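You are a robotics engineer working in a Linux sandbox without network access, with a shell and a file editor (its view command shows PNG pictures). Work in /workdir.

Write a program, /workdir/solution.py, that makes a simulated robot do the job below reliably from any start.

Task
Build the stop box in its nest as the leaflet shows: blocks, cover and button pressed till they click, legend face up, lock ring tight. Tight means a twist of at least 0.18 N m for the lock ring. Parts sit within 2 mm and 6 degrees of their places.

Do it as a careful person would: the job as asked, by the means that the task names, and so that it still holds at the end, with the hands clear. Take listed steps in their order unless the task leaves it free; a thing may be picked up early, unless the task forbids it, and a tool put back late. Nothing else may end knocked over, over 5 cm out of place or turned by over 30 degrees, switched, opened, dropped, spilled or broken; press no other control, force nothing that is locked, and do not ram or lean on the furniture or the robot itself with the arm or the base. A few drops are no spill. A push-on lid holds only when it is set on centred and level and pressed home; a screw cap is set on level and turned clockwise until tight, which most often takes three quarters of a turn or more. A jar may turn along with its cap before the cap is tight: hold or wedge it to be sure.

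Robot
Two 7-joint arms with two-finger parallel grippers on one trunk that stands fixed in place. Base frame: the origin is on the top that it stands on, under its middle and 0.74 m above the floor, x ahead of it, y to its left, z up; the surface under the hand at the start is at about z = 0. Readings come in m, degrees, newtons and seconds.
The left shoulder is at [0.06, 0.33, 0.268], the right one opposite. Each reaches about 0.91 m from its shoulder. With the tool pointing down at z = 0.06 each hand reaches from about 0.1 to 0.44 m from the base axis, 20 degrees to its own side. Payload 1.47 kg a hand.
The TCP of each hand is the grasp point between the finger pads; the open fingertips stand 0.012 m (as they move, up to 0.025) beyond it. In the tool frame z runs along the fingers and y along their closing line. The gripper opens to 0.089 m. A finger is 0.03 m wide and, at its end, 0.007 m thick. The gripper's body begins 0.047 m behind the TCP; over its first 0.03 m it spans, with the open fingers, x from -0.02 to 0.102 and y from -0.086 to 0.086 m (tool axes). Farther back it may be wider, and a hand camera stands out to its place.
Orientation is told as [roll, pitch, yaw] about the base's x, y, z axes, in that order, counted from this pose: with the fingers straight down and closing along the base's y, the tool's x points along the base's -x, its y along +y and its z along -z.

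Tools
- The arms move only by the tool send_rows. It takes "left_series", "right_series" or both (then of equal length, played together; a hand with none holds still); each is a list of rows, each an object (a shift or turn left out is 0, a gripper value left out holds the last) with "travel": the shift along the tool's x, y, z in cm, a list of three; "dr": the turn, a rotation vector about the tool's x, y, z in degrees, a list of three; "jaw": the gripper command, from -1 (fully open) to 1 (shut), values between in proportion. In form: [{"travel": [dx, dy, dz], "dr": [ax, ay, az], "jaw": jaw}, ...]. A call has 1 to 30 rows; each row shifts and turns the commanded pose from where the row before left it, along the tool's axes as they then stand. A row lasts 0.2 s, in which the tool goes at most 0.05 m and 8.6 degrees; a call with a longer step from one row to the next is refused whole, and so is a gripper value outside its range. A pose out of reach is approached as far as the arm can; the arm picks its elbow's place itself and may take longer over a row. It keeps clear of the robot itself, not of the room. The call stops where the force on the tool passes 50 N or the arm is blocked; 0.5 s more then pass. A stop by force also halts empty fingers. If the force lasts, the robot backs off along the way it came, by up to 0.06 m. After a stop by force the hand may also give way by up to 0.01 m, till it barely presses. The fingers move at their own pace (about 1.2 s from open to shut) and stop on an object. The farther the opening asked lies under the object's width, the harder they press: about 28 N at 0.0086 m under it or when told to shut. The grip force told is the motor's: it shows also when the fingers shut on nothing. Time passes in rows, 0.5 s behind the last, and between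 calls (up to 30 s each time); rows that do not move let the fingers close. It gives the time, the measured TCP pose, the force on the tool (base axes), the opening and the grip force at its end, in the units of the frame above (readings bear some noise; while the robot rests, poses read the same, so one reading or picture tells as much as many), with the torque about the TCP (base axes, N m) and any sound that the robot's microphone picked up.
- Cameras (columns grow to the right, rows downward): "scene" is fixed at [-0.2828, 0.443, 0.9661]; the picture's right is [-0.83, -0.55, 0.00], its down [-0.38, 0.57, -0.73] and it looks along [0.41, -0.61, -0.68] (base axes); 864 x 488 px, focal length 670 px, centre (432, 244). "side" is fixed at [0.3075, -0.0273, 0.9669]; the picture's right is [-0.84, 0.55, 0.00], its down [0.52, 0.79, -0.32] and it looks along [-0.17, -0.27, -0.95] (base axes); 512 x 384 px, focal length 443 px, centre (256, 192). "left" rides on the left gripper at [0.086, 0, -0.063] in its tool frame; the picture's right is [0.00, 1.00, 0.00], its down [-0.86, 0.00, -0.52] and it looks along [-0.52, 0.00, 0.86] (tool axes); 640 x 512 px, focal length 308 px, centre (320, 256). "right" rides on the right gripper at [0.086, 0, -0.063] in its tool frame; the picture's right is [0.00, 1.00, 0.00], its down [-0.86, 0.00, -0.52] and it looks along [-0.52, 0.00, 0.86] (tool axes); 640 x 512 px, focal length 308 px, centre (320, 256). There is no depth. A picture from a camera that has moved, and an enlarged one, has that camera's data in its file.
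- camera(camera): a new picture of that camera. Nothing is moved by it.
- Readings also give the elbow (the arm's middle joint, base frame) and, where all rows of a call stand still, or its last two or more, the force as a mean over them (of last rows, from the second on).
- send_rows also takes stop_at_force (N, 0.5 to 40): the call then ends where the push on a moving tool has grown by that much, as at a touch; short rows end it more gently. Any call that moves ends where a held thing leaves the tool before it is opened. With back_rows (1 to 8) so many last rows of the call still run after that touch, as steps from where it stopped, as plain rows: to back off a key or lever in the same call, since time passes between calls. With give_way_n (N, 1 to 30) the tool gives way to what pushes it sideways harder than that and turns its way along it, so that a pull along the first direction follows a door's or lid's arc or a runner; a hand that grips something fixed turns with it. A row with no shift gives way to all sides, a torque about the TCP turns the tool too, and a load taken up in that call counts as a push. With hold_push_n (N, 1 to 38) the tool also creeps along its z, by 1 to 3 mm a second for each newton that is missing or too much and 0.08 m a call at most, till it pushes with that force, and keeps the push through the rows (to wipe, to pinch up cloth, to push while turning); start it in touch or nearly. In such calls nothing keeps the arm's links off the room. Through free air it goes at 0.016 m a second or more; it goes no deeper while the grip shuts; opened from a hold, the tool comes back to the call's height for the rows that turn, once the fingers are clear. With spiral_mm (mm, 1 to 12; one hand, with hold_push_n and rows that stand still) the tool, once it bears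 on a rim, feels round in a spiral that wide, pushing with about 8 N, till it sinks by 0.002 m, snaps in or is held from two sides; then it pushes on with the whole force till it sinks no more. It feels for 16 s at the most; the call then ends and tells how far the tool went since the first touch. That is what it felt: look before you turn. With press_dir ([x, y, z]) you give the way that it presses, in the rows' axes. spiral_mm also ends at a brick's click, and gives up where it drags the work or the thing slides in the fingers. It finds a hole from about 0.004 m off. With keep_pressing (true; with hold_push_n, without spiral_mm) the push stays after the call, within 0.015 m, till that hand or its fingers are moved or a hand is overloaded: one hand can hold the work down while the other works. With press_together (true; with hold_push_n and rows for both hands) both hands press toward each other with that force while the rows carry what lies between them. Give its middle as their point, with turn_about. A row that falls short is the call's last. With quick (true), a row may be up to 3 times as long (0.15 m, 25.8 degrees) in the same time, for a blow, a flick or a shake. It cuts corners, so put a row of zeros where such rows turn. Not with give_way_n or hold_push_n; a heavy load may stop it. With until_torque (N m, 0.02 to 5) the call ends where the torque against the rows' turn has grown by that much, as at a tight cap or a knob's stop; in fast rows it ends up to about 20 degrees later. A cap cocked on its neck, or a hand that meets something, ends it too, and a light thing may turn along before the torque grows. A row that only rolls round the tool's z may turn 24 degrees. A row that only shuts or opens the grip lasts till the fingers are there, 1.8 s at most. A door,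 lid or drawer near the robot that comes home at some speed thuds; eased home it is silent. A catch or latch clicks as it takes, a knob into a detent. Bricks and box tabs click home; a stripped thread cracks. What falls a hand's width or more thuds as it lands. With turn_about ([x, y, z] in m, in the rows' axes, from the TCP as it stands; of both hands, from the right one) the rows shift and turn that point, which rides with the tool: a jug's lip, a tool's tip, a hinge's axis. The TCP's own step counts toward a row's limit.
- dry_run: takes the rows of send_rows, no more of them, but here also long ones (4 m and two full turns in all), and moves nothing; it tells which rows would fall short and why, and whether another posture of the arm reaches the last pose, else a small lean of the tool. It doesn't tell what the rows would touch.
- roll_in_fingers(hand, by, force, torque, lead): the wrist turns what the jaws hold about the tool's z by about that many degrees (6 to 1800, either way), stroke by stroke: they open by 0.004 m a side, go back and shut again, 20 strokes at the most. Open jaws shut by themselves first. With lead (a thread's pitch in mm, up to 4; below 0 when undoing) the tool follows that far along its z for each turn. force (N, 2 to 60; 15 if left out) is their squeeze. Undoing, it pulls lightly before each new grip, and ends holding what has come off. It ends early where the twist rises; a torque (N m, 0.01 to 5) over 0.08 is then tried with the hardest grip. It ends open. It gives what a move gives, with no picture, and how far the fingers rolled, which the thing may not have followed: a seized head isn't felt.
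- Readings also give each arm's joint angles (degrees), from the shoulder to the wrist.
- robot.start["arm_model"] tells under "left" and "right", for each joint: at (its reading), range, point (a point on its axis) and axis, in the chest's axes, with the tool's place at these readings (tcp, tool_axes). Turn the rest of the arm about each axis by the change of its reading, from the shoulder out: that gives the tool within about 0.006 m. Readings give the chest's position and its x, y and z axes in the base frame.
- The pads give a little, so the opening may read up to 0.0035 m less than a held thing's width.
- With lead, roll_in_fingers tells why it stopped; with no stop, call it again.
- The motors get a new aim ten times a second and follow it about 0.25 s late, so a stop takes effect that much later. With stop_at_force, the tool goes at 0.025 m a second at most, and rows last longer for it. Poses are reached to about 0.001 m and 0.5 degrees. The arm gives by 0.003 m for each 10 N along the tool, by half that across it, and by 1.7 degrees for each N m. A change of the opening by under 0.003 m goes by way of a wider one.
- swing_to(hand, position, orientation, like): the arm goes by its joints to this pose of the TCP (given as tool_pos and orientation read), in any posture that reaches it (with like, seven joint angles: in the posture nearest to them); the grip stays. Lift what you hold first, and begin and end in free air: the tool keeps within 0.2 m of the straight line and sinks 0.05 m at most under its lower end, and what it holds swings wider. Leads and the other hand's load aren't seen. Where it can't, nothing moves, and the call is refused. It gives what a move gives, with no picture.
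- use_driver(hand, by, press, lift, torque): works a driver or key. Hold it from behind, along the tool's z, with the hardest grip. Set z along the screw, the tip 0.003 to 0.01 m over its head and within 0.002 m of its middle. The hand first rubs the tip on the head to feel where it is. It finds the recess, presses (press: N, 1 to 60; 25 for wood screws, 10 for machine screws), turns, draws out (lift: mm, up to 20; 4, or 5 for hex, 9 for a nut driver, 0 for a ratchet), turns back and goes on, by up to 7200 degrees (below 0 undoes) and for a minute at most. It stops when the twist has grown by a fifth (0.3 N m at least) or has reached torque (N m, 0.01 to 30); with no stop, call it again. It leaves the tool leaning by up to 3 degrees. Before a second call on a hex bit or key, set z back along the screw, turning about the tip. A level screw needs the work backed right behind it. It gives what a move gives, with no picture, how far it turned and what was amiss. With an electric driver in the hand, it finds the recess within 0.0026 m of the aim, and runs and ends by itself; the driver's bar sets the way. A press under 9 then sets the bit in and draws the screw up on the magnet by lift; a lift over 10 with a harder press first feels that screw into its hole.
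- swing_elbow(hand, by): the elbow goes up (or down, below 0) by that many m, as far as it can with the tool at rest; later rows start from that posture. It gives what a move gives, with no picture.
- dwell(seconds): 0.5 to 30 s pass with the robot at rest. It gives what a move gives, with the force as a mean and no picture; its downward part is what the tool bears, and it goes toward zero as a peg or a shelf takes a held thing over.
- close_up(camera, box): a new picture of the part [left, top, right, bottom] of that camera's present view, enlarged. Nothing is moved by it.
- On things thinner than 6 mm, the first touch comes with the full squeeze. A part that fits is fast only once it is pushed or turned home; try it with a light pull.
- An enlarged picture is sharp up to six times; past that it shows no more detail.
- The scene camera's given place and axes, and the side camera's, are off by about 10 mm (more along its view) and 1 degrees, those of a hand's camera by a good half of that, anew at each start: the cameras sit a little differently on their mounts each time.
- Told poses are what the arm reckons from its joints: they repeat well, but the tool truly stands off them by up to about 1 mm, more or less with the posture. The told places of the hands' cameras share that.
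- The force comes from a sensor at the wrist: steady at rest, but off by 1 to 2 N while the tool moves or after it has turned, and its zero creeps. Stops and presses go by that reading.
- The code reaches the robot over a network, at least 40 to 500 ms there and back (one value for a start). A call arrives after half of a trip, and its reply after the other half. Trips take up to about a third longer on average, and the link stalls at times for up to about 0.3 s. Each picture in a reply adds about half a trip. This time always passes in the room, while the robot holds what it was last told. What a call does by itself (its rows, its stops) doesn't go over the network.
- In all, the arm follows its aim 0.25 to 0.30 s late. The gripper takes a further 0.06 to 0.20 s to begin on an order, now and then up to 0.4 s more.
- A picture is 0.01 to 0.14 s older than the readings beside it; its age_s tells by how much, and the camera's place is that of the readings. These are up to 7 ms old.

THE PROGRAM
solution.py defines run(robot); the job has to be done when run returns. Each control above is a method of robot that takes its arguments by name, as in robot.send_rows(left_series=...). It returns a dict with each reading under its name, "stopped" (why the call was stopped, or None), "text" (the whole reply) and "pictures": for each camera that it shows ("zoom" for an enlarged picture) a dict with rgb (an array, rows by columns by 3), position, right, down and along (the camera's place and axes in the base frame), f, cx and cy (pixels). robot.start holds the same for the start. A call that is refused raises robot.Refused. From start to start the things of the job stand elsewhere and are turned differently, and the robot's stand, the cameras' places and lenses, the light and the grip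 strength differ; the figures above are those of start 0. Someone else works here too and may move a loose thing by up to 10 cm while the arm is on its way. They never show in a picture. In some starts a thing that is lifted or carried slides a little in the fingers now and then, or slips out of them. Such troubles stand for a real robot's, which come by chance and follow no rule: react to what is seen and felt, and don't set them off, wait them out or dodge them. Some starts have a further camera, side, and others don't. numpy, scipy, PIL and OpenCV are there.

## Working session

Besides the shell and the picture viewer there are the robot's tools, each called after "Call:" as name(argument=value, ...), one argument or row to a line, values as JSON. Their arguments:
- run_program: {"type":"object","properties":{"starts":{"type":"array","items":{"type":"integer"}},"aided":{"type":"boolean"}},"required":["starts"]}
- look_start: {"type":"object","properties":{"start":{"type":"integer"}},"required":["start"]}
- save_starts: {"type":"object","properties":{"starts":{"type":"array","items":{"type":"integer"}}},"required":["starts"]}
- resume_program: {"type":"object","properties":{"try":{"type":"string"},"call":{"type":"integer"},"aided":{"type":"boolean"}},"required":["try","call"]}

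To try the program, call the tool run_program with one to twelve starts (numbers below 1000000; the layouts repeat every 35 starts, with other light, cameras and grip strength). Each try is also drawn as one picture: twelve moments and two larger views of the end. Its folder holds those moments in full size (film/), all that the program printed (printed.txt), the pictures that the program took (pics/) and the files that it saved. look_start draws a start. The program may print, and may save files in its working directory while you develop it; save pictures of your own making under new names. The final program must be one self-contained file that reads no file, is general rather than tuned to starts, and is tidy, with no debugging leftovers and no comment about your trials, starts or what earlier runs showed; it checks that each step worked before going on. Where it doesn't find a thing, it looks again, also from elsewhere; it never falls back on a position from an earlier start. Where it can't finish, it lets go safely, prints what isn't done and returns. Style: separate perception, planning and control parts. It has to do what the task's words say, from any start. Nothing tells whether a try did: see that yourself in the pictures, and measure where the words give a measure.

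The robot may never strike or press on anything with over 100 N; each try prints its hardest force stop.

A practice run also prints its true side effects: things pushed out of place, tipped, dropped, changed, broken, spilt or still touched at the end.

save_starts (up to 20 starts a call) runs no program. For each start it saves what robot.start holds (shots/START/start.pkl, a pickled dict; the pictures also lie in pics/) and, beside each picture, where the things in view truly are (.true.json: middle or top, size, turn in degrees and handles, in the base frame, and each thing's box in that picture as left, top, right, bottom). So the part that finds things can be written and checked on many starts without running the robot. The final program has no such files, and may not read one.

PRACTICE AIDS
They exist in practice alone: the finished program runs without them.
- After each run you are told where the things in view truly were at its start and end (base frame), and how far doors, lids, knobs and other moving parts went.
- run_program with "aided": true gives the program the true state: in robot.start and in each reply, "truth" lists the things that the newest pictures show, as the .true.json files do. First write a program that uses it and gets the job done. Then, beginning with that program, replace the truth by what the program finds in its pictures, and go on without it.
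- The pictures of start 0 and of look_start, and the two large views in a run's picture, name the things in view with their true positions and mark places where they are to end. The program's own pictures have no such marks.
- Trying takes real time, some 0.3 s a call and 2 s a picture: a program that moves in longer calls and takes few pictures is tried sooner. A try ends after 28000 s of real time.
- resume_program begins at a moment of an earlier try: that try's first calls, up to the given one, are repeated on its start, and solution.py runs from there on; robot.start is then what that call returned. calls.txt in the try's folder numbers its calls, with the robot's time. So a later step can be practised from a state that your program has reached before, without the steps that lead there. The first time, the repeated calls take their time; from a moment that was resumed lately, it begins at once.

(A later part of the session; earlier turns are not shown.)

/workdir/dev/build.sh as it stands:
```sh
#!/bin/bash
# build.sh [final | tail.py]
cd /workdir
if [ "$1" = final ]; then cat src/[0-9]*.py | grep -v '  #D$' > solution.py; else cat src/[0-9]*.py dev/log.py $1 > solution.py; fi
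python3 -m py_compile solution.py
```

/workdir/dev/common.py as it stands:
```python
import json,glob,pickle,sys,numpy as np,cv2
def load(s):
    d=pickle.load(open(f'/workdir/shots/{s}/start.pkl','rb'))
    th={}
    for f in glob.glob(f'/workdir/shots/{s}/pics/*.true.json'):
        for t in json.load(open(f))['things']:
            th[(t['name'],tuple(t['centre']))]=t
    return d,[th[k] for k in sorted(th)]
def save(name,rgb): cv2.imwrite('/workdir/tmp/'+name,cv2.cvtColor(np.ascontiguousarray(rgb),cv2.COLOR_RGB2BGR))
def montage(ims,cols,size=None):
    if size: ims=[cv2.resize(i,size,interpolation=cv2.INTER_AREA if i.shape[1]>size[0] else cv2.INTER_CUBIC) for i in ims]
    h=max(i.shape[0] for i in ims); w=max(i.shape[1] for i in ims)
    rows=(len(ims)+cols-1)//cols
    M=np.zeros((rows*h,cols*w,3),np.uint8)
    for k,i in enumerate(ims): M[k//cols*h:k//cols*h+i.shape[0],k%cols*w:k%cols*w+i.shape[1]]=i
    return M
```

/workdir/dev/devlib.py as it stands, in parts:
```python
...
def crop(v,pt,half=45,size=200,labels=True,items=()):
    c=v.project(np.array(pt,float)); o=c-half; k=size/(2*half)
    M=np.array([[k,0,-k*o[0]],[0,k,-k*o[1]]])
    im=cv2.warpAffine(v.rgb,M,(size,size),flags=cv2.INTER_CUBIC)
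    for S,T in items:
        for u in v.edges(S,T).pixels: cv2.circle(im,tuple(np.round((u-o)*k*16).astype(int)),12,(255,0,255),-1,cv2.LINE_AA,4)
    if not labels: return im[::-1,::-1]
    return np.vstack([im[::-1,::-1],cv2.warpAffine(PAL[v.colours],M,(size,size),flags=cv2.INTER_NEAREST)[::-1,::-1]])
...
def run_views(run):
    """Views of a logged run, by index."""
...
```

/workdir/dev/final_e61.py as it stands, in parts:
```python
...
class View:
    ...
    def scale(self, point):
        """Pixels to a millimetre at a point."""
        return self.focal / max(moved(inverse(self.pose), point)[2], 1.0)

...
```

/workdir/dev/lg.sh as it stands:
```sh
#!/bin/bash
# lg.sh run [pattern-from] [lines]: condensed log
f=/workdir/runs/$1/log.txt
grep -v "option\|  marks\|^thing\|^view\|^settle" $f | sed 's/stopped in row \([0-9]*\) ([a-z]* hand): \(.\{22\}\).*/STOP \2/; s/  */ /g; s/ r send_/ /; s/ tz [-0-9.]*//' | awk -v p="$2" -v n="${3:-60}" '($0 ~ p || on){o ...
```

```bash
cd /workdir; cat src/37_locate.py; dev/lg.sh 074_start27 "^STEP ring" 70 | cut -c1-220
```

```text
# ======================================================================================
# Perception: parts that have fallen or been moved, and may lie any way up
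# ======================================================================================

def evidence(view, kind, known):
    """The pixels of a kind's colour: those of no known thing, the others, and how the rest speaks against it."""
    coloured, (covered, taken) = view.colours == kind.colours[0], np.zeros((2, *view.colours.shape), bool)
    for thing in known:
        if view.inside(view.project(thing.middle), -200):
            shape = grown(view.silhouette(thing.kind.solid, thing.pose), 2.5 * view.scale(thing.middle))
            covered |= shape
            if thing.kind.colours[:1] == kind.colours[:1]:
                taken |= shape
    own = coloured & ~taken
    if GREY in kind.colours:
        own |= (view.colours == GREY) & ~covered & grown(ndimage.binary_opening(own), 5 * view.focal / view.pose[2, 3])
    unsure = covered | np.isin(view.colours, (*kind.colours, SHADE, DARK))
    return own, coloured & taken, np.where(own | coloured | (view.colours == HIDDEN), 0, np.where(unsure, 0.4, 1))


def strays(views, kind, known):
    """Points at which two or more views show a patch of a kind's colour, each with how plainly they do."""
    masks, radius = [evidence(view, kind, known)[0] for view in views], kind.solid.radius
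    fills = [ndimage.uniform_filter(mask * np.float32(1), int(1.5 * radius * view.focal / view.pose[2, 3]))
             for view, mask in zip(views, masks)]
    for view, mask in zip(views, masks):
        _, _, boxes, middles = cv2.connectedComponentsWithStats(closed(mask, 2).view(np.uint8))
        for (_, _, width, height, area), pixel in zip(boxes[1:], middles[1:]):
            points = np.array([view.on_level(pixel, level) for level in range(3, 110, 4)])
            across = 2 * radius * view.scale(points[0])
            if 0.25 < max(width, height) / across < 2 and area > max(0.025 * across ** 2, 15):
                agreed = sum((sample(fill, other.project(points)[None])[0] * other.inside(other.project(points))
                              for other, fill in zip(views, fills) if other is not view), np.zeros(len(points)))
                if agreed.max() > 0.06:
                    yield agreed.max() * min(area / across ** 2, 0.25), points[agreed.argmax()]


class Cutout:
    """A small copy of the evidence that a view gives round a point."""
    RADIUS, SIZE = 22, 80

    def __init__(self, view, kind, point, known):
        self.view, self.kind = view, kind
        self.zoom = self.RADIUS / (view.scale(point) * kind.solid.radius)
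        self.corner = view.project(point) * self.zoom - self.SIZE / 2
        window = np.c_[self.zoom * np.eye(2), -self.corner]
        self.own, self.taken, self.against = (
            cv2.warpAffine(ndimage.uniform_filter(layer.astype(np.float32), 3), window, (self.SIZE, self.SIZE))
            for layer in evidence(view, kind, known))
        grid, middle = np.mgrid[:self.SIZE, :self.SIZE][::-1].T.swapaxes(0, 1), np.full(2, self.SIZE / 2)
        for _ in range(6):
            near = self.own * (np.linalg.norm(grid - middle, axis=2) < 1.2 * self.RADIUS)
            middle = (np.tensordot(near, grid) + middle) / (near.sum() + 1)
        self.own, self.middle = near, (middle + self.corner) / self.zoom

    def overlap(self, pose):
        shape = self.view.silhouette(self.kind.solid, pose, self.corner, self.own.shape, self.zoom)
        taken = self.taken[shape].sum()
        return (self.own[shape].sum() + 0.45 * taken) / (self.own.sum() + taken + self.against[shape].sum() + 20)


def crossing(cutouts, near):
    """The point nearest to the lines of sight through the middles of the patches."""
    weights, target = 0.01 * np.eye(3), 0.01 * np.asarray(near)
    for cutout in cutouts:
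        eye = cutout.view.pose[:3, 3]
        ray = cutout.view.on_level(cutout.middle, 0) - eye
        across = np.eye(3) - np.outer(ray, ray) / (ray @ ray)
        weights, target = weights + across, target + across @ eye
    return np.linalg.solve(weights, target)


def attitudes(kind):
    """Turns that bring a shape into every attitude, about 16 degrees apart."""
    for index in range(80 if kind.period else 160):
        leant = turn(z=137.5 * index) @ turn(y=np.degrees(np.arccos(1 - (index + 0.5) / 80)))
        yield from (leant @ turn(z=spin) for spin in range(0, kind.period or 1, 15))


def outline_poses(views, kind, point, known):
    """The few poses whose silhouettes agree best with the views, and a function that rates a pose by that."""
    for _ in range(2):
        cutouts = [Cutout(view, kind, point, known) for view in views]
        point = crossing(cutouts, point)
    centre = shift(*kind.solid.cloud[len(kind.solid.corners):].mean(0))

    def rate(pose):
        return np.mean([cutout.overlap(pose) for cutout in cutouts])

    def climb(pose):
        best = rate(pose)
        for step in (3, 1.5, 0.7):
            for move in np.tile(np.vstack([np.eye(6), -np.eye(6)]) * step * (1, 1, 1, 3, 3, 3), (3, 1)):
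                nearby = pose @ centre @ motion(move) @ inverse(centre)
                score = rate(nearby)
                best, pose = (score, nearby) if score > best else (best, pose)
        return pose

    starts, poses = [], [shift(*point) @ turned @ inverse(centre) for turned in attitudes(kind)]
    for pose in sorted(poses, key=rate, reverse=True):
        if len(starts) < 8 and not any(kind.turn_between(pose, other) < 25 for other in starts):
            starts.append(pose)
    return sorted(map(climb, starts), key=rate, reverse=True)[:3], rate


def fit_in_views(views, kind, pose, screens, free):
    """Fits a thing to the edges of several views, free in all directions or only on the table."""
    middle = moved(pose, kind.solid.middle)
    frame = pose @ shift(*kind.solid.middle) if free else shift(*middle)
    spread = (2, 2, 2, 6, 6, 6 if kind.period else FIXED) if free else table_spread(kind, pose)

    def place(values):
        return frame @ motion(values) @ inverse(frame) @ pose

    sights = [Sight(view, kind.solid, lambda values, back=inverse(view.pose): back @ place(values), kind.channels,
                    screens, slack=0.3) for view in views]
    values, shares = fit_edges(sights, spread, (2.5, 2, 1.5, 1, 0.7))
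    return np.mean(shares), place(values)


def laid_flat(kind, pose):
    """The nearest pose that lies on the table with one of its axes straight up."""
    axis = pose[:3, np.abs(pose[2, :3]).argmax()]
    righting = np.eye(4)
    righting[:3, :3] = Rotation.align_vectors([UP], [axis * np.sign(axis[2])])[0].as_matrix()
    middle = moved(pose, kind.solid.middle)
    pose = shift(*middle) @ righting @ shift(*-middle) @ pose
    return stood(pose) if lean(pose) < 1 else shift(z=-moved(pose, kind.solid.corners)[:, 2].min()) @ pose


def resting_poses(views, kind, point):
    """For each side that a part may lie on, the pose on the table near a point that suits the edges best."""
    for side in (np.eye(4), turn(x=90), turn(y=90), turn(y=-90)):
        yield snap_to_edges(views, kind, laid_flat(kind, shift(*point) @ side @ shift(*-kind.solid.middle)), 10)


def perches(seat):
    """Poses of a part that has dropped onto its seat, or hangs level or askew on what stands there."""
    askew = [turn(x=x, y=y) for x, y in ((18, 0), (-18, 0), (0, 18), (0, -18))]
    return [seat, shift(z=7) @ seat, shift(z=14) @ seat] + [shift(z=10) @ seat @ turned for turned in askew]


def darkness(view, width):
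    """How much each pixel looks like part of a dark mark that many pixels wide; with no width, like black plastic."""
    if not width:
        return np.select([view.colours == colour for colour in (DARK, GREY, SHADE)], [1, 0.7, 0.4]).astype(np.float32)
    depth = ndimage.black_tophat(np.log(view.smooth.max(2) + 8), int(1.5 * width) + 3)
    return np.minimum(ndimage.maximum_filter(depth, 4) / 0.4, 1)


def marks_seen(views, kind, poses):
    """For each pose, how dark the views are where its marks would show; 0 if they would be hidden."""
    points, normals, width = kind.marks
    totals = np.zeros(len(poses))
    for view in views:
        dark = darkness(view, width * view.scale(poses[0][:3, 3]))
        for index, pose in enumerate(poses):
            eye = moved(inverse(pose), view.pose[:3, 3])
            sight = (eye - points) / np.linalg.norm(eye - points, axis=1, keepdims=True)
            seen = ((sight * normals).sum(1) > 0.2) & ~kind.solid.crossed(points, eye)[0]
            totals[index] += np.mean(seen * (sample(dark, view.project(moved(pose, points))[None])[0] - 0.4))
    return totals / len(views)


def read_marks(views, kind, pose):
    """How plainly the views show a part's marks, and its pose with any lettering turned as they show it."""
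    turned = [pose @ turn(z=angle) for angle in range(360 if kind.lettered else 1)]
    seen = marks_seen(views, kind, turned)
    best = ndimage.gaussian_filter1d(seen, 3, mode="wrap").argmax()
    note("   marks %.2f lean %.0f" % (seen.max(), lean(pose)))  #D
    return seen.max(), turned[best]


def hangs_free(thing, known):
    """Whether a thing would touch neither the table nor a known thing."""
    gaps = cKDTree(np.vstack([other.cloud for other in known])).query(thing.cloud)[0]
    return min(thing.cloud[:, 2].min(), gaps.min()) > 6


def locate(views, kind, point, known, guesses):
    """How well several close views show a part at about a point, from 0 to 2, and that part.

    guesses are poses that it may have; a part without marks is taken to be the same way up as in the first.
    """
    if len(views) < 2:
        return 0, None
    point = max(strays(views, kind, known), default=(0, point),
                key=lambda stray: stray[0] / (20 + apart(stray[1], point)))[1]
    poses, rate = outline_poses(views, kind, point, known)
    hiding = [(thing.kind.solid, thing.pose) for thing in known]

    def fitted(pose, free=True):
        share, pose = fit_in_views(views, kind, pose, hiding, free)
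        sunk = max(-1.5 - moved(pose, kind.solid.corners)[:, 2].min(), 0)
        twin = any(other.kind is kind and other.contains(moved(pose, kind.solid.middle)) for other in known)
        note("   option share %.2f iou %.2f sunk %.1f lean %.0f" % (share, rate(pose), sunk, lean(pose)))  #D
        return share + rate(pose) - 0.05 * sunk - twin, pose

    def with_marks(score, pose):
        if not kind.marks:
            return pose[:3, 2] @ guesses[0][:3, 2], pose
        seen, pose = read_marks(views, kind, pose)
        return score + 1.2 * seen, pose

    def best_fit(starts, free):
        """The best fit from some starts, and its pose turned the way up that the marks tell."""
        best = max((fitted(pose, free) for pose in starts), key=SCORE)
        best = max(best, fitted(best[1], free), key=SCORE)
        flipped = fitted(best[1] @ kind.flip if free else laid_flat(kind, best[1] @ kind.flip), free)
        return max(best[0], flipped[0]), max(with_marks(*best), with_marks(*flipped), key=SCORE)[1]

    starts = [*(pose @ roll for pose in poses for roll in kind.rolls), *guesses]
    resting = list(resting_poses(views, kind, moved(poses[0], kind.solid.middle)))
    score, pose = best_fit(starts + resting, free=True)
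    flat_score, flat = best_fit([laid_flat(kind, start) for start in (pose, *starts[::3], *resting)], free=False)
    note("locate", kind.name, "%.2f flat %.2f" % (score, flat_score), moved(pose, kind.solid.middle), "lean %.1f %.1f" % (lean(pose), lean(flat)))  #D
    if flat_score > score - (0.3 if kind.turn_between(flat, pose) < 20 else 0.05):
        return max(score, flat_score), Thing(kind, flat, exact=lean(flat) > 1)
    thing = Thing(kind, pose, exact=True)
    return score - 0.3 * hangs_free(thing, known), thing

STEP ring
GRASP ring right [ 343.55 -207. 0. 0. ] lean 0 tool [ 343.55 -207. 26.44 -30. ] tilt 0 32.8 47.8 True cost -14
 794.3  1 [ 231.4 -166.3 149.9 45.1] F [-0.4 -0.1 -0.4] gap 70.7 0.1 J [-46 0 167 -1]
 795.8  1 [ 231.9 -166. 149.8 45.2] F [-0.1 0. -0.2] gap 47.5 0.0 J [-45 0 167 -1]
 798.0 r swing 0 [ 343.7 -207.7 149.9 -30.1] F [ 0. 0. -0.1] gap 47.5 0.0 J [-26 1 155 53]
 799.5  3 [ 343.8 -207.6 81.2 -30. ] F [-0.2 0.5 0.1] gap 47.5 0.1 J [-15 2 160 52]
fit ring [ 0.14 0.21 -0. -0. -0. 0. ] 0.98
truth ring err [-0.31 0.2 -0. ] yaw 93.0 tilt 0 lean 0.0 [0.0, 0.01]
 801.7 r dwell 0 [ 343.8 -207.7 81.3 -30. ] F [0.1 0.1 0.1] gap 47.5 0.0 J [-15 1 160 52]
 802.6  1 [ 342.1 -207.1 81.1 -30. ] F [-0.1 0. 0.1] gap 47.5 0.1 J [-16 2 161 52]
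 805.5  11 [ 342.4 -207.6 25.8 -30. ] F [ 0. -0.1 0.3] gap 47.5 0.1 J [ -4 2 162 53]
 807.0  1 [ 342.5 -207.6 26. -30. ] F [ 0.1 -0.1 0.4] gap 32.8 25.9 J [ -4 2 162 53]
 808.2  3 [ 342.3 -207.5 31.7 -30. ] F [-0.1 0.2 -0.3] gap 32.8 26.4 J [ -5 2 162 52]
 809.9  5 [ 341.9 -207.7 81.4 -30. ] F [ 0. -0.1 -0.4] gap 32.8 26.4 J [-16 2 161 52]
 811.4  3 [ 341.8 -207.8 149.8 -30. ] F [ 0. 0. -0.3] gap 32.8 26.2 J [-26 2 156 52]
 813.3 r swing 0 [ 233.8 -164.9 149.8 45.2] F [ 0.1 0.2 -0.1] gap 32.8 26.2 J [-45 -1 167 -1]
FAULT ring [ 233.8 -164.9 149.8 45.2]
 815.4  3 [ 221.4 -176.7 153.5 52.5] F [ 0.1 0.1 -0.2] gap 39.3 0.0 J [-59 6 174 1]
 816.3  1 [ 221.4 -176.8 153.5 52.5] F [ 0.1 0.1 -0.3] gap 39.3 0.0 J [-59 6 174 1]
 817.1  1 [ 221.4 -176.8 153.5 52.5] F [-0.1 0. -0.1] gap 39.3 0.0 J [-59 6 174 1]
 818.8  1 [ 221.4 -176.8 153.4 52.5] F [ 0.1 0.1 -0.3] gap 0.0 21.2 J [-59 6 174 1]
 819.6  1 [ 221.4 -176.8 153.4 52.5] F [ 0.1 0. -0.4] gap 0.0 21.7 J [-59 6 174 1]
 821.1  1 [ 221.4 -176.8 153.4 52.5] F [-0.1 -0.1 -0.5] gap 36.7 0.2 J [-59 6 174 1]
SLIPPED ring
MISHAP the ring slipped out of the fingers
LEAD ring [ 232.97 -164.81 79. ]
 823.3  1 [ 221.4 -176.8 153.3 52.5] F [0.1 0. 0.1] gap 88.7 0.0 J [-59 6 174 1]
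 826.9 r swing 0 [ 232.9 -152.2 169. -90. ] F [ 0.2 -0.1 -0.2] gap 88.7 0.0 J [-37 3 158 141]
 830.4 r swing 0 [ 222.5 -171. 168.8 30.2] F [-0.2 0.1 -0.2] gap 88.7 0.0 J [-60 -6 172 22]
 834.3 r swing 0 [ 243.7 -170.8 168.1 150. ] F [-0.2 0.2 -0.2] gap 88.7 0.1 J [ -41 -1 162 -118]
locate ring 1.13 flat 0.11 [ 232.11 -166.24 82.71] lean 49.4 0.0
 842.7 r swing 0 [ 208.4 -178.7 277.1 29.9] F [-0.2 0.1 0.1] gap 88.7 0.0 J [-64 1 156 17]
 845.2 r swing 0 [161.1 -39.9 387.3 119.9] F [ 0.1 -0.1 0. ] gap 88.7 0.0 J [-16 2 107 -39]
LEAD ring [ 265.82 -128.81 3. ]
 850.4 r swing 0 [ 265.6 -116. 150.1 -90. ] F [0.1 0.1 0. ] gap 88.7 0.0 J [-23 4 152 142]
 851.8  3 [ 265.3 -116. 92.4 -89.9] F [ 0. 0. -0.1] gap 88.7 0.1 J [-16 5 157 143]
 853.3  3 [ 265.2 -116.2 150.3 -89.9] F [ 0.2 0.1 -0.2] gap 88.7 0.1 J [-24 3 152 142]
 856.7 r swing 0 [ 265.6 -128.7 153.7 30.2] F [-0.1 -0.1 -0.2] gap 88.7 0.0 J [-31 1 158 14]
 860.1 r swing 0 [ 265.6 -128.3 153.5 150. ] F [ 0.2 0.2 -0.2] gap 88.7 0.1 J [ -31 -1 159 -105]
locate ring 0.74 flat 0.01 [ 232.46 -170.25 88.66] lean 96.8 90.0
 866.5 r swing 0 [ 250. -149.4 380.5 45. ] F [-0.1 0.1 -0.4] gap 88.7 0.0 J [-58 1 140 -3]
LEAD ring [-10.78 -42.76 3. ]
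 869.9 r swing 0 [ 72.7 -91.1 211.8 -30.3] F [ 0.1 0.2 -0.1] gap 88.7 0.2 J [-55 2 164 84]
 871.9 r swing 0 [ 73.2 6.4 211.1 30.1] F [ 0.3 -0.3 -0.3] gap 88.7 0.0 J [-11 1 131 39]
 876.4 r swing 0 [ 122.3 -156.9 193.4 149.9] F [0.2 0.2 0. ] gap 88.7 0.0 J [ -61 -4 168 -112]
 877.8 r swing 0 [ 65.7 -87. 193.7 149.9] F [ 0.3 -0.2 -0.2] gap 88.7 0.1 J [-54 -2 167 -92]
locate ring 0.73 flat 0.43 [ 7.34 -38.32 57.66] lean 26.6 90.0
 884.8 r swing 0 [ 360.2 -230. 380.4 0.1] F [ 0. 0.1 -0.1] gap 88.7 0.1 J [-30 0 120 18]
LEAD ring [ 59.96 -17.24 31. ]
 887.2 r swing 0 [156.5 -16.9 239.4 -0.1] F [ 0.2 -0.1 0. ] gap 88.7 0.1 J [-19 2 134 51]
 890.0 r swing 0 [109. 66.7 238.8 59.9] F [ 0.3 -0.2 0.1] gap 88.7 0.0 J [ 6 3 107 17]
 893.6 r swing 0 [137.5 -62.5 221.6 149.9] F [ 0.1 0.2 -0.5] gap 88.7 0.2 J [ -39 0 154 -106]
locate ring 0.77 flat 0.26 [52.41 17.85 56.43] lean 42.7 90.0
LEAD ring [ 200.58 -135.98 3. ]
 903.6 r swing 0 [ 194.6 -125.4 150.1 -60. ] F [-0.2 0.5 -0.3] gap 88.7 0.1 J [-38 3 162 125]
 905.8  3 [ 194.2 -125.3 91.9 -60. ] F [ 0.1 0. -0.3] gap 88.7 0.0 J [-30 5 168 126]
 907.4  3 [ 194.2 -125.3 149.9 -60. ] F [ 0. 0.3 -0.4] gap 88.7 0.0 J [-38 4 163 124]
 910.8 r swing 0 [ 200.8 -136.3 152.7 60.1] F [-0.2 0.1 -0.1] gap 88.7 0.0 J [-45 -1 166 -6]
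 914.2 r swing 0 [ 200.7 -136.1 153.1 -179.8] F [ 0.2 0.2 -0.3] gap 88.7 0.0 J [ -45 -2 166 -125]
locate ring 0.56 flat 0.72 [ 194.98 -125.89 5.3 ] lean 4.9 90.0
LEAD ring [ 266.69 -194.79 7. ]
 924.3 r swing 0 [ 266.7 -194.7 157.6 -90. ] F [ 0. 0.3 -0.2] gap 88.7 0.0 J [-43 2 165 121]
 927.8 r swing 0 [ 266.7 -194.6 157.3 29.9] F [-0.3 0.3 0.1] gap 88.7 0.1 J [-43 0 164 3]
 931.5 r swing 0 [ 277.7 -200.7 150. 150.1] F [0.2 0.4 0.1] gap 88.7 0.1 J [ -36 -1 161 -128]
 932.9  3 [ 277.2 -201. 95.8 150. ] F [ 0.1 0.4 -0.3] gap 88.7 0.0 J [ -28 -2 166 -130]
locate ring 1.03 flat 0.06 [ 232.92 -167.26 78.68] lean 66.5 90.0
LEAD ring [ 232.92 -167.26 78.68]
 938.1  3 [ 277.2 -200.8 150.5 150. ] F [-0.1 0.3 -0.3] gap 88.7 0.0 J [ -36 -2 161 -128]
 944.2 r swing 0 [ 233.6 -154.5 168. -89.9] F [ 0.2 0.4 -0.3] gap 88.7 0.0 J [-37 3 159 141]
 947.7 r swing 0 [ 222.8 -173.5 167.9 30.1] F [-0.1 0.1 -0.2] gap 88.7 0.0 J [-61 -6 172 22]
```

```bash
cd /workdir; grep -n "NOT FREE" -B22 -A14 runs/074_start27/log.txt | cut -c1-200 | head -90; grep -n "^GRASP\|^MISHAP\|^truth ring" runs/074_start27/log.txt | sed -n '/ring/p' | cut -c1-200 | head -40; ls runs/074_start27
```

```text
1625-   option share 0.21 iou 0.06 sunk 0.0 lean 0
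1626-   option share 0.46 iou 0.09 sunk 0.0 lean 90
1627-   option share 0.46 iou 0.09 sunk 0.0 lean 90
1628-   option share 0.46 iou 0.09 sunk 0.0 lean 90
1629-   option share 0.46 iou 0.09 sunk 0.0 lean 90
1630-   option share 0.46 iou 0.09 sunk 0.0 lean 90
1631-locate ring 0.58 flat 0.56 [ 75.63 383.6   15.43] lean 90.6 90.0
1632-truth ring err [-0.56  0.47  0.99] yaw -156.2 tilt 6 lean 27.6 [0.073, 0.088]
1633-thing ring [ 233.75 -167.72   76.56 -175.23] 0
1634-thing button [279.48 -64.53  -0.     0.  ] 0.94
1635-GRASP ring right [ 233.75 -167.72   76.56 -175.23] lean 28 tool [ 224.32 -167.49  105.18  -10.58] tilt 3 32.8 48.8 False cost 23
1636-    1244.3 r send_ 1 [250.4 285.7 240.6 150. ] F [-0.1  0.5 -0.3] tz 0.0 gap 48.8 0.1 J [  34   -1   76 -103]
1637-    1248.3 r swing 0 [ 223.3 -170.   160.3  -10.8] F [0.3 0.2 0.2] tz 0.0 gap 48.8 0.1 J [-52  -3 169  55]
1638-    1252.2 r dwell 0 [ 223.4 -169.9  160.3  -10.7] F [0.  0.2 0. ] tz 0.0 gap 48.8 0.0 J [-52  -3 169  55]
1639-    1253.2 r send_ 1 [ 223.4 -169.9  160.3  -10.7] F [ 0.2 -0.1  0. ] tz 0.0 gap 48.8 0.0 J [-52  -3 169  55]
1640-    1256.3 r send_ 12 [ 224.  -167.2  105.   -10.7] F [-0.1 -0.2 -0.2] tz 0.0 gap 48.8 0.0 J [-43  -3 175  54]
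1641-    1257.7 r send_ 1 [ 223.8 -167.3  104.5  -10.7] F [-0.2 -0.4 -0.3] tz -0.01 gap 32.8 25.3 J [-43  -3 175  54]
1642-    1259.0 r send_ 3 [ 223.8 -167.5  109.6  -10.7] F [ 0.1  0.  -2.1] tz -0.01 gap 32.8 25.2 J [-44  -3 174  54]
1643-    1260.6 r dwell 0 [ 223.8 -167.5  110.   -10.7] F [ 0.1  0.  -1.9] tz -0.01 gap 32.8 24.9 J [-45  -3 174  54]
1644-HEAVY 1.7999999999999998 1.0875
1645-    1261.5 r send_ 1 [ 224.5 -167.1  112.1  -10.7] F [-0.1  0.1 -2.2] tz 0.0 gap 32.8 25.4 J [-45  -3 174  54]
1646-    1263.1 r dwell 0 [ 224.5 -167.2  112.1  -10.7] F [-0.1  0.1 -2. ] tz -0.01 gap 32.8 25.7 J [-45  -3 174  54]
1647:NOT FREE
1648-    1264.3 r send_ 3 [ 224.6 -167.1  112.   -10.7] F [ 0.1 -0.1 -2. ] tz 0.0 gap 32.8 25.6 J [-44  -3 174  54] stopped in row 3 (right hand): the force on the tool changed by as much as was asked
1649-    1265.5 r send_ 1 [ 223.8 -167.4  111.9  -10.7] F [0.3 0.1 0.2] tz 0.01 gap 48.8 0.0 J [-45  -2 174  54]
1650-    1267.0 r send_ 4 [ 223.3 -170.5  159.8  -10.7] F [ 0.3  0.  -0.4] tz 0.01 gap 48.8 0.0 J [-52  -2 169  54]
1651-MISHAP the fingers did not get hold of the ring
1652-LEAD ring [ 232.97 -164.81   79.  ]
1653-    1269.2 r send_ 1 [ 223.3 -170.5  159.6  -10.7] F [ 0.2  0.1 -0.1] tz 0.0 gap 88.7 0.1 J [-52  -2 169  54]
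1654-    1271.7 r swing 0 [ 233.  -152.1  168.2  -90. ] F [ 0.2 -0.2  0.1] tz -0.02 gap 88.7 0.0 J [-37   3 158 141]
1655-view 139
1656-    1275.2 r swing 0 [ 221.7 -170.7  167.9   30.1] F [ 0.4 -0.2  0. ] tz -0.01 gap 88.7 0.1 J [-60  -6 172  23]
1657-view 140
1658-    1279.1 r swing 0 [ 243.8 -170.6  168.3  149.8] F [-0.1  0.1  0. ] tz -0.02 gap 88.7 0.0 J [ -41   -1  161 -118]
1659-view 141
1660-   option share 0.52 iou 0.66 sunk 0.0 lean 127
1661-   option share 0.56 iou 0.65 sunk 0.0 lean 126
--
2396-   option share 0.24 iou 0.04 sunk 0.0 lean 0
2397-   option share 0.32 iou 0.04 sunk 0.0 lean 90
2398-   option share 0.32 iou 0.04 sunk 0.0 lean 90
2399-   option share 0.32 iou 0.04 sunk 0.0 lean 90
2400-   option share 0.36 iou 0.04 sunk 0.0 lean 90
2401-   option share 0.35 iou 0.04 sunk 0.0 lean 90
2402-locate ring 0.38 flat 0.41 [  91.11 -284.38   14.15] lean 88.6 90.0
2403-truth ring err [-0.05  0.27  0.28] yaw -45.8 tilt 9 lean 44.2 [0.075, 0.092]
2404-thing ring [ 231.47 -167.57   80.7   -58.81] 0
2405-thing button [279.48 -64.53  -0.     0.  ] 0.94
2406-GRASP ring right [ 231.47 -167.57   80.7   -58.81] lean 44 tool [ 238.12 -182.71  105.46  -61.73] tilt 3 32.8 48.8 False cost 24
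2407-    1712.4 r send_ 1 [  87.7 -185.5  219.7   89.7] F [0.2 0.2 0.1] tz -0.01 gap 48.8 0.0 J [-44   2 154  -7]
2408-    1715.4 r swing 0 [ 236.  -184.2  160.5  -61.8] F [-0.1  0.3 -0.2] tz -0.03 gap 48.8 0.1 J [-53  -2 169 104]
2409-    1718.3 r dwell 0 [ 235.9 -184.2  160.5  -61.7] F [-0.1  0.4 -0.2] tz -0.03 gap 48.8 0.1 J [-53  -2 169 104]
2410-    1719.2 r send_ 1 [ 235.9 -184.2  160.5  -61.7] F [-0.4  0.3 -0.2] tz -0.03 gap 48.8 0.1 J [-53  -2 169 104]
2411-    1722.2 r send_ 12 [ 237.8 -182.7  105.6  -61.7] F [ 0.1 -0.1 -0.1] tz 0.01 gap 48.8 0.0 J [-44  -2 175 104]
2412-    1723.7 r send_ 1 [ 237.8 -182.6  105.7  -61.7] F [ 0.  -0.1  0.4] tz 0.0 gap 32.8 24.8 J [-44  -2 175 104]
2413-    1725.0 r send_ 3 [ 238.  -182.8  109.9  -61.7] F [ 0.   0.1 -2.1] tz -0.01 gap 32.8 25.1 J [-45  -2 175 103]
2414-    1726.5 r dwell 0 [ 237.9 -182.8  109.8  -61.7] F [-0.2  0.1 -2.1] tz -0.01 gap 32.8 25.3 J [-45  -2 175 103]
2415-HEAVY 1.8 1.0875000000000001
2416-    1727.4 r send_ 1 [ 237.9 -182.7  112.6  -61.7] F [ 0.2  0.  -1.8] tz -0.01 gap 32.8 25.2 J [-46  -2 175 103]
2417-    1729.0 r dwell 0 [ 237.8 -182.8  112.4  -61.7] F [ 0.1 -0.1 -2.1] tz -0.01 gap 32.8 25.3 J [-46  -2 175 103]
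2418:NOT FREE
2419-    1730.5 r send_ 3 [ 238.  -182.8  107.6  -61.7] F [-0.1 -0.1 -1.9] tz -0.01 gap 32.8 25.1 J [-45  -1 175 103] stopped in row 3 (right hand): the force on the tool changed by as much as was ask
2420-    1731.7 r send_ 1 [ 238.1 -182.7  107.3  -61.7] F [-0.2 -0.2  0.1] tz 0.01 gap 48.8 0.1 J [-44  -1 175 103]
2421-    1733.2 r send_ 4 [ 235.6 -184.   160.3  -61.7] F [ 0.  -0.3  0.1] tz 0.0 gap 48.8 0.0 J [-53  -1 169 103]
2422-MISHAP the fingers did not get hold of the ring
2423-LEAD ring [ 232.97 -164.81   79.  ]
2424-    1735.2 r send_ 1 [ 235.8 -184.1  160.3  -61.7] F [ 0.  -0.1 -0.1] tz 0.0 gap 88.7 0.0 J [-53  -1 169 103]
2425-    1736.8 r swing 0 [ 233.4 -151.7  168.1  -89.9] F [ 0.1 -0.4 -0.2] tz -0.01 gap 88.7 0.1 J [-37   3 158 141]
2426-view 217
2427-    1740.2 r swing 0 [ 222.2 -171.1  168.    30.1] F [-0.1  0.1  0.1] tz -0.01 gap 88.7 0.1 J [-60  -6 172  22]
2428-view 218
2429-    1744.2 r swing 0 [ 243.6 -171.2  168.   150. ] F [ 0.   0.3 -0.2] tz 0.0 gap 88.7 0.0 J [ -41   -1  162 -119]
2430-view 219
2431-   option share 0.50 iou 0.66 sunk 0.0 lean 46
2432-   option share 0.52 iou 0.65 sunk 0.0 lean 44
--
3130-   option share 0.15 iou 0.10 sunk 0.0 lean 0
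3131-   option share 0.30 iou 0.01 sunk 0.0 lean 90
3132-   option share 0.30 iou 0.01 sunk 0.0 lean 90
3133-   option share 0.30 iou 0.01 sunk 0.0 lean 90
3134-   option share 0.30 iou 0.01 sunk 0.0 lean 90
3135-   option share 0.30 iou 0.01 sunk 0.0 lean 90
3136-locate ring 0.28 flat 0.32 [  73.99 -374.84    5.21] lean 8.5 90.0
3137-truth ring err [-0.38  0.45  0.74] yaw -59.5 tilt 11 lean 47.4 [0.076, 0.093]
3138-thing ring [ 232.68 -167.99   81.35  -74.5 ] 0
3139-thing button [279.48 -64.53  -0.     0.  ] 0.94
3140-GRASP ring right [ 232.68 -167.99   81.35  -74.5 ] lean 47 tool [ 238.42 -189.71  104.58  105.23] tilt 15 32.8 48.8 False cost 24
3141-    2147.8 r send_ 1 [ 187.8 -375.8  223.6    0.1] F [0.5 0.1 0.5] tz 0.05 gap 48.8 0.2 J [-48   0 155 -10]
3142-    2150.2 r swing 0 [ 242.2 -207.9  159.   105.4] F [0.3 0.2 0.1] tz -0.01 gap 48.8 0.0 J [-56  -7 172 -88]
3143-    2153.0 r dwell 0 [ 242.3 -208.   159.1  105.3] F [0.2 0.5 0.3] tz 0.0 gap 48.8 0.1 J [-56  -7 172 -88]
896:GRASP ring right [ 343.55 -207.      0.      0.  ] lean 0 tool [ 343.55 -207.     26.44  -30.  ] tilt 0 32.8 47.8 True cost -14
904:truth ring err [-0.31  0.2  -0.  ] yaw 93.0 tilt 0 lean 0.0 [0.0, 0.01]
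921:MISHAP the ring slipped out of the fingers
1632:truth ring err [-0.56  0.47  0.99] yaw -156.2 tilt 6 lean 27.6 [0.073, 0.088]
1635:GRASP ring right [ 233.75 -167.72   76.56 -175.23] lean 28 tool [ 224.32 -167.49  105.18  -10.58] tilt 3 32.8 48.8 False cost 23
1651:MISHAP the fingers did not get hold of the ring
2403:truth ring err [-0.05  0.27  0.28] yaw -45.8 tilt 9 lean 44.2 [0.075, 0.092]
2406:GRASP ring right [ 231.47 -167.57   80.7   -58.81] lean 44 tool [ 238.12 -182.71  105.46  -61.73] tilt 3 32.8 48.8 False cost 24
2422:MISHAP the fingers did not get hold of the ring
3137:truth ring err [-0.38  0.45  0.74] yaw -59.5 tilt 11 lean 47.4 [0.076, 0.093]
3140:GRASP ring right [ 232.68 -167.99   81.35  -74.5 ] lean 47 tool [ 238.42 -189.71  104.58  105.23] tilt 15 32.8 48.8 False cost 24
3156:MISHAP the fingers did not get hold of the ring
3965:truth ring err [-0.07 -0.12  0.86] yaw -138.3 tilt 11 lean 54.5 [0.076, 0.093]
3968:GRASP ring right [ 234.59 -168.4    81.96 -153.25] lean 54 tool [ 230.4  -186.61  104.31   45.25] tilt 25 32.8 48.8 False cost 32
3977:MISHAP the fingers did not get hold of the ring
4015:truth ring err [ 0.21 -0.24  0.03] yaw -77.8 tilt 10 lean 11.1 [0.077, 0.092]
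4018:GRASP ring right [ 232.32 -167.29   80.13  -89.82] lean 11 tool [ 232.79 -168.4   108.33   75.19] tilt 1 32.8 48.8 False cost 16
4034:MISHAP the fingers did not get hold of the ring
4072:truth ring err [ 0.23 -0.27  1.12] yaw -77.8 tilt 10 lean 11.2 [0.077, 0.092]
4075:GRASP ring right [ 232.35 -167.3    80.22  -89.82] lean 11 tool [ 229.17 -175.07  106.63   45.57] tilt 7 32.8 48.8 False cost 17
4091:MISHAP the fingers did not get hold of the ring
4129:truth ring err [-0.51 -0.19  1.43] yaw -77.8 tilt 10 lean 11.3 [0.077, 0.092]
4132:GRASP ring right [ 232.62 -167.22   80.53  -89.82] lean 11 tool [ 231.95 -173.74  106.12   90.28] tilt 15 32.8 48.8 False cost 17
4148:MISHAP the fingers did not get hold of the ring
4186:truth ring err [0.11 0.44 1.31] yaw -77.8 tilt 10 lean 11.8 [0.076, 0.093]
4189:GRASP ring right [ 233.21 -168.54   80.41  -89.8 ] lean 12 tool [ 232.61 -169.56  108.81   89.94] tilt 1 32.8 48.8 False cost 24
4205:MISHAP the fingers did not get hold of the ring
4243:truth ring err [0.02 0.49 1.17] yaw -76.8 tilt 10 lean 11.6 [0.076, 0.093]
4246:GRASP ring right [ 233.13 -168.51   80.27  -89.81] lean 12 tool [ 232.86 -175.7   108.59  -72.81] tilt 31 32.8 48.8 False cost 25
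4262:MISHAP the fingers did not get hold of the ring
4300:truth ring err [-0.05 -0.15  0.99] yaw -77.8 tilt 11 lean 12.2 [0.076, 0.093]
4303:GRASP ring right [ 233.98 -170.09   80.1   -89.8 ] lean 12 tool [ 232.31 -170.19  106.94  105.74] tilt 15 32.8 48.8 False cost 26
4319:MISHAP the fingers did not get hold of the ring
4357:truth ring err [-0.27 -0.43  0.97] yaw -76.8 tilt 11 lean 12.3 [0.076, 0.093]
4360:GRASP ring right [ 233.77 -170.37   80.08  -89.8 ] lean 12 tool [ 235.02 -178.75  106.7   119.55] tilt 7 32.8 48.8 False cost 27
4376:MISHAP the fingers did not get hold of the ring
4414:truth ring err [-0.25  0.37  0.73] yaw -76.8 tilt 11 lean 11.9 [0.076, 0.093]
4417:GRASP ring right [ 233.79 -170.6    79.83  -89.8 ] lean 12 tool [ 233.8  -177.59  108.84  108.3 ] tilt 45 32.8 48.8 False cost 30
4433:MISHAP the fingers did not get hold of the ring
4471:truth ring err [-0.2  -0.18  0.72] yaw -76.8 tilt 11 lean 11.9 [0.076, 0.093]
calls.txt
film
film.png
log.txt
pics
printed.txt
solution.py
views.pkl
```

```bash
cd /workdir; grep -n "def is_at" -A10 src/*.py; grep -n "def sits_there" -A22 src/*.py; cat dev/t_resume.py; cat dev/rs.sh; grep -n "" runs/074_start27/calls.txt | awk '$0 ~ / 81[0-9]\.| 82[0-9]\./' | head -20; cat dev/devlib.py | head -60
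```

```text
src/36_measure.py:137:def is_at(thing, pose, proud=5):
src/36_measure.py-138-    """Whether a part is at a place, or at most so proud of it, as nearly as pictures tell."""
src/36_measure.py-139-    offset, period = inverse(pose) @ thing.pose, thing.kind.period
src/36_measure.py-140-    return np.hypot(*offset[:2, 3]) < 3.5 and -5 < offset[2, 3] < max(proud, 5) and lean(offset) < 6 \
src/36_measure.py-141-        and not (period and abs(wrap(heading(offset), period)) > 6)
src/36_measure.py-142-
src/36_measure.py-143-
src/36_measure.py-144-def fit_on_seat(view, thing, things):
src/36_measure.py-145-    spread = (1.5, 1.5, 0.4 if thing.kind.thin else 2, FIXED, FIXED, 2 if thing.kind.period else FIXED)
src/36_measure.py-146-    return fit_pose(view, thing.kind, thing.pose, spread, (2, 1.2, 0.7, 0.4), screens=screens_of(things, thing))
src/36_measure.py-147-
src/36_measure.py:149:def sits_there(view, thing, things):
src/36_measure.py-150-    """Whether a view shows a part at its place among other things, with any lettering on top."""
src/36_measure.py-151-    share, pose = fit_on_seat(view, thing, things)
src/36_measure.py-152-    blank = thing.kind.lettered and read_marks([view], thing.kind, pose)[0] < -0.22
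src/36_measure.py-153-    return share > 0.45 and not blank and is_at(Thing(thing.kind, pose), thing.pose)
src/36_measure.py-154-
src/36_measure.py-155-
src/36_measure.py-156-def lettering_turn(view, thing, things):
src/36_measure.py-157-    """How far a seated part's lettering is turned from where it should be; None if the view does not show it."""
src/36_measure.py-158-    seen, pose = read_marks([view], thing.kind, fit_on_seat(view, thing, things)[1])
src/36_measure.py-159-    note("lettering", seen, heading(pose))  #D
src/36_measure.py-160-    return heading(inverse(thing.pose) @ pose) if seen > 0.1 else None
src/36_measure.py-161-
src/36_measure.py-162-


def run(robot):
    try: _resumed(robot)
    except Exception: note(traceback.format_exc()); raise

def _resumed(robot):
    hands = Hands(robot); hands.start()
    order = ["red block", "green block", "red block", "gland", "cover", "legend", "ring", "button"]
    seats = [shift(-16.2, 0, 10), shift(0, 0, 10), shift(16.2, 0, 10), shift(32.5, 0, 14.5), shift(z=29), shift(z=62), shift(z=65)]
    nest = hands.survey([KINDS[n] for n in order[DONE + 1:]])
    a = Assembly(hands, nest)
    for n, p in list(zip(order, seats))[:DONE]:
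        t = Thing(KINDS[n], nest @ p); hands.planner.fixed.append(t)
        if "block" in n: a.landmarks.append(t)
        if n == "cover": a.landmarks = [t]
    room = hands.planner.room
    room.cloud = room.cloud[(np.linalg.norm(room.cloud[:, :2] - BUMP, axis=1) > 75) | (room.cloud[:, 2] > 130)]
    near = (np.linalg.norm(room.cells - BUMP, axis=2) < 75) & (room.heights < 130); room.heights[near] = 0
    hands.astray.append(Thing(KINDS[order[DONE]], shift(*LOST, 0)))
    for n, fit in list(zip(order, a.steps()))[DONE:DONE + STEPS]:
        note("STEP", n); fit(KINDS[n])
    hands.withdraw()
_look = Arm.look
def look(self, around=None, radius=0.0):
    if self.side not in self.robot.start["pictures"]:
        self.robot.start["pictures"].update(self.robot.camera(camera=self.side)["pictures"])
    return _look(self, around, radius)
Arm.look = look
#!/bin/bash
# rs.sh DONE x y STEPS
cd /workdir/dev; (echo "DONE=$1; LOST=($2,$3); STEPS=$4; BUMP=(${5:-$2},${6:-$3})"; cat t_resume.py) > /tmp/tail.py; ./build.sh /tmp/tail.py
670:670 810.0 s dry_run
671:671 811.4 s send_rows
672:672 813.3 s swing_to
673:673 815.4 s send_rows
674:674 816.3 s send_rows
675:675 817.1 s send_rows
676:676 818.8 s send_rows
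677:677 819.6 s send_rows
678:678 821.1 s send_rows
679:679 821.6 s dry_run
680:680 823.3 s send_rows
681:681 826.9 s swing_to
682:682 827.0 s close_up
683:683 827.2 s dry_run
import glob
from common import *
np.set_printoptions(precision=2,suppress=True,linewidth=170)
for _f in sorted(glob.glob('/workdir/src/[0-9]*.py')): exec(compile(open(_f).read(),_f,'exec'))
def pic_tool(p):
    T=np.eye(4); u,_,vt=np.linalg.svd(np.column_stack([p['right'],p['down'],p['along']])); T[:3,:3]=u@vt; T[:3,3]=np.array(p['position'])*1000
    return T@inverse(CAMERA_MOUNT)
def draw(v,items,flip=True):
    im=np.ascontiguousarray(v.rgb.copy())
    for solid,pose,*scr in items:
        e=v.edges(solid,pose,*scr)
        for u,o in zip(e.pixels,e.outline): cv2.circle(im,tuple(np.round(u*16).astype(int)),14,(255,0,255) if o else (0,255,255),-1,cv2.LINE_AA,4)
    return im[::-1,::-1] if flip else im
class Cam(Camera):
    def __init__(s,m=None): Camera.__init__(s); s.mount=CAMERA_MOUNT if m is None else m
def LV(run,name,cam):
    d=pickle.load(open(f'/workdir/runs/{run}/{name}.pkl','rb')); return View(d,d['tool'],d['gap'],cam)
def things(run): return pickle.load(open(f'/workdir/runs/{run}/things.pkl','rb'))
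def vec(T): return np.r_[T[:3,3],turn_between(np.eye(4),T)]
import os
RUN={int(p.split('start')[-1]):os.path.basename(p) for p in sorted(glob.glob('/workdir/runs/02[1-4]_start*'))}
def has(run,n): return os.path.exists(f'/workdir/runs/{run}/{n}.pkl')
def tpose(t): return shift(t['centre'][0]*1000,t['centre'][1]*1000,0)@turn(z=t['yaw'])
BUNDLE=pickle.load(open('/workdir/dev/bundle.pkl','rb'))
def truecam(s):
    c=Cam(CAMERA_MOUNT@motion(BUNDLE[s][:6])); c.learn_colours([LV(RUN[s],n,c) for n in ('s2','s3','s5')]); return c
def true_parts(s):
    out=[]
    for t in things(RUN[s]):
        n=t['name']
        for key,name,solid in (('red contact','red block',BLOCK),('green contact','green block',BLOCK),('gland','gland',GLAND),('box cover','cover',COVER),('legend','legend',LEGEND),('lock ring','ring',RING),('mushroom','button',BUTTON),('box base','nest',NEST)):
            if key in n:
                T=tpose(t)
                if name=='gland': T=T@shift(-12,0,0)
                if name=='legend': T[2,3]=16
                if name=='cover': T[2,3]=0
                if not any(o[0]==name and distance(o[2],T)<8 for o in out): out.append((name,solid,T))
    return out
PAL=np.array([(150,200,170),(255,0,0),(0,120,0),(255,220,0),(60,60,200),(255,255,255),(30,70,70),(150,100,60),(0,0,0),(120,0,120)],np.uint8)
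def crop(v,pt,half=45,size=200,labels=True,items=()):
    c=v.project(np.array(pt,float)); o=c-half; k=size/(2*half)
    M=np.array([[k,0,-k*o[0]],[0,k,-k*o[1]]])
    im=cv2.warpAffine(v.rgb,M,(size,size),flags=cv2.INTER_CUBIC)
    for S,T in items:
        for u in v.edges(S,T).pixels: cv2.circle(im,tuple(np.round((u-o)*k*16).astype(int)),12,(255,0,255),-1,cv2.LINE_AA,4)
    if not labels: return im[::-1,::-1]
    return np.vstack([im[::-1,::-1],cv2.warpAffine(PAL[v.colours],M,(size,size),flags=cv2.INTER_NEAREST)[::-1,::-1]])
def chains():
    d,_=load(0); chest=shift(*np.multiply(d['chest position'],1000)); chest[:3,:3]=np.transpose(d['chest axes'])
    return {side:Chain(d['arm_model'][side],chest) for side in ('right','left')}
def note(*a):
    if VERBOSE: print(*a)
VERBOSE=False
def run_views(run):
    """Views of a logged run, by index."""
    d=f'/workdir/runs/{run}'; V=pickle.load(open(d+'/views.pkl','rb'))
    files=[f for f in sorted(glob.glob(d+'/pics/*.png'),key=lambda f:int(os.path.basename(f).split('_')[0])) if not os.path.basename(f).startswith('000')]
    def get(i,mount=None):
        v=V[i]; cam=Cam(V[-1]['mount'] if mount is None and v['side']=='right' else mount)
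        cam.table_tint,cam.contrast=next((x['tint'] for x in V[::-1] if x['side']==v['side']))
```

```bash
cd /workdir; cat src/25_kinds.py
```

```text
# ======================================================================================
# The things of the job
# ======================================================================================

@dataclass
class Grip:
    """How a part is held to fit it: where the fingertips go and to which side the camera stands, in its frame."""
    tips: tuple
    side: float
    width: float

    @property
    def tool(self):
        return hand_at(*self.tips, self.side) @ shift(z=-fingertip(self.width))


@dataclass
class Faces:
    """Two opposite faces by which a part can be moved. Their frame lies midway, with y from one to the other."""
    frame: np.ndarray
    width: float
    size: tuple

    @cached_property
    def points(self):
        x, z = np.mgrid[-0.45:0.45:7j, -0.45:0.45:7j].reshape(2, -1)
        return moved(self.frame, np.c_[x * self.size[0], 0 * x, z * self.size[1]])


def diameters(height, width, size):
    return [Faces(shift(z=height) @ turn(z=angle), width, size) for angle in range(0, 180, 15)]


@dataclass(eq=False)
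class Kind:
    """A kind of thing: how it looks and how it is held."""
    name: str
    solid: Solid
    colours: tuple = ()  # the main one first
    channels: np.ndarray = None
    period: int = 0  # the least turn about its z axis that leaves its shape the same; 0 for a round one
    grips: tuple = ()
    faces: tuple = ()
    flip: np.ndarray = None  # a half turn that leaves its outline about the same
    rolls: tuple = (np.eye(4),)  # other turns that hardly change its outline
    marks: tuple = ()  # points that look dark and tell its sides apart, the ways they face, and the marks' width
    lettered: bool = False
    thin: bool = False
    steady: float = 6  # the lean from which it safely settles upright
    supports: tuple = (0,)  # the heights at which it may be laid out
    weight: float = 0.1  # N

    def period_at(self, pose):
        """The least turn on the table that leaves it the same as it lies."""
        return self.period if abs(pose[2, 2]) > 0.999 else 360

    def alike(self, pose):
        """The poses in which it fills the same space."""
        return [pose @ turn(z=angle) for angle in range(0, 360, self.period or 15)]

    def turn_between(self, first, second):
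        """The angle between two poses, leaving out turns that do not change its outline."""
        return min(angle_between(first, pose) for side in (second, second @ self.flip) for pose in self.alike(side))


@dataclass(eq=False)
class Thing:
    kind: Kind
    pose: np.ndarray
    exact: bool = False  # whether the pose was measured from several sides

    @property
    def middle(self):
        return moved(self.pose, self.kind.solid.middle)

    @property
    def cloud(self):
        return moved(self.pose, self.kind.solid.cloud)

    def contains(self, point):
        local = np.r_[moved(inverse(self.pose), point), 1]
        return any((planes @ local).max() < 0 for planes in self.kind.solid.planes)


def flip_at(height):
    return shift(z=2 * height) @ turn(x=180)


def dots(xs, ys, z, facing=UP):
    points = np.array([(x, y, z) for x in xs for y in ys], float)
    return points, np.tile(facing, (len(points), 1))


def dots_round(radius, height):
    points = lathe((radius, height), sides=16)
    return points, points * (1, 1, 0) / radius + (0, 0, 0.3)


def dark_marks(width, *groups):
    return *(np.vstack(column) for column in zip(*groups)), width


BLOCK_TRAITS = dict(
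    grips=[Grip((7, 0, 31), 0, 34)],
    faces=[Faces(shift(z=20), 34, (12, 40)), Faces(shift(z=20) @ turn(z=90), 12, (34, 40)),
           Faces(shift(z=22) @ turn(x=90), 43, (5, 8))],
    flip=flip_at(20.2),
    marks=dark_marks(0, dots((-1, 1), (-2, 2), 44),
                     *(dots([2.5 * way], (-2, 0, 2), 42, (way, 0, 0)) for way in (1, -1)),
                     *(dots((-1.2, 0, 1.2), [4 * way], 42, (0, way, 0)) for way in (1, -1))))
KINDS = {kind.name: kind for kind in (
    Kind("nest", NEST, (WHITE, GREY, DARK), HUE, 90, weight=0.7),
    Kind("stand", STAND, (DARK,), weight=0),
    Kind("rim", RIM, channels=BRIGHTNESS),
    Kind("slot", SLOT, channels=BRIGHTNESS),
    Kind("red block", BLOCK, (RED,), HUE, 180, **BLOCK_TRAITS),
    Kind("green block", BLOCK, (GREEN,), HUE, 180, **BLOCK_TRAITS),
    Kind("gland", GLAND, (DARK, GREY, SHADE), BRIGHTNESS, 360,
         grips=[Grip((8.5, 0, 10.5), side, 26.2) for side in (180, 0)],
         faces=[Faces(shift(z=10.3), 26, (9, 20)), Faces(shift(8, 0, 10.3) @ turn(x=90), 20.5, (25, 11)),
                Faces(shift(12.2, 0, 10.1) @ turn(z=90), 33.8, (7, 7))],
         rolls=[shift(z=10.25) @ turn(x=angle) @ shift(z=-10.25) for angle in range(0, 180, 15)],
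         flip=flip_at(10.25), marks=dark_marks(1.5, dots((-1.9, 1.9), range(-8, 9, 2), 0, (0, 0, -1)))),
    Kind("cover", COVER, (YELLOW,), HUE, 90, weight=0.55, steady=36,
         grips=[Grip((0, 0, 14), 0, 68)], faces=[Faces(shift(z=20) @ turn(z=angle), 68, (40, 26)) for angle in (0, 90)],
         flip=flip_at(19.3), marks=dark_marks(0, dots_round(11.1, 41))),
    Kind("legend", LEGEND, (YELLOW,), HUE, 0,
         grips=[Grip((0, 0, -1.5), 0, 58)], faces=diameters(1.5, 58, (6, 3)), flip=flip_at(1.45), supports=(16, 0),
         lettered=True, thin=True, steady=78,
         marks=dark_marks(1.5, dots(np.arange(-15.5, 15, 2), (20.5, 22), 2.9),
                          dots(np.arange(-8.5, 10, 2), (-21.5, -18.5), 2.9))),
    Kind("ring", RING, (DARK, GREY, SHADE), BRIGHTNESS, 0,
         grips=[Grip((0, 0, 3), 0, 32.8)], faces=diameters(5, 32.8, (5, 10)), flip=flip_at(5)),
    Kind("button", BUTTON, (RED,), HUE, 0,
         grips=[Grip((0, 0, 10), 0, 39.6)], faces=diameters(17, 39.6, (5, 9)),
         flip=flip_at(17.5), marks=dark_marks(11, dots((-2, 2), (-2, 2), 0, (0, 0, -1)))))}
```

```bash
cd /workdir/dev; sed -n 60,80p devlib.py; cat > /tmp/v.py <<'E'
from devlib import *
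get=run_views('074_start27')
get=get[0] if isinstance(get,tuple) else get
ims=[]
for rng in ((68,69,70),(90,91,92),(139,140,141)):
    row=[]
    for i in rng:
        v=get(i); row.append(crop(v,(233,-165,79),half=int(35*v.scale(np.array([233,-165,79.]))),size=360,labels=False))
    ims.append(np.hstack(row))
cv2.imwrite('/workdir/tmp/ring27.png',np.vstack(ims)[...,::-1])
E
PYTHONPATH=.:$PYTHONPATH python3 /tmp/v.py
```

```text
        cam.table_tint,cam.contrast=next((x['tint'] for x in V[::-1] if x['side']==v['side']))
        w=View(dict(v,rgb=cv2.imread(files[i])[...,::-1].copy()),v['tool'],v['gap'],cam); w.info=v; return w
    return V,getTraceback (most recent call last):
  File "/tmp/v.py", line 8, in <module>
    v=get(i); row.append(crop(v,(233,-165,79),half=int(35*v.scale(np.array([233,-165,79.]))),size=360,labels=False))
TypeError: 'list' object is not callable
```

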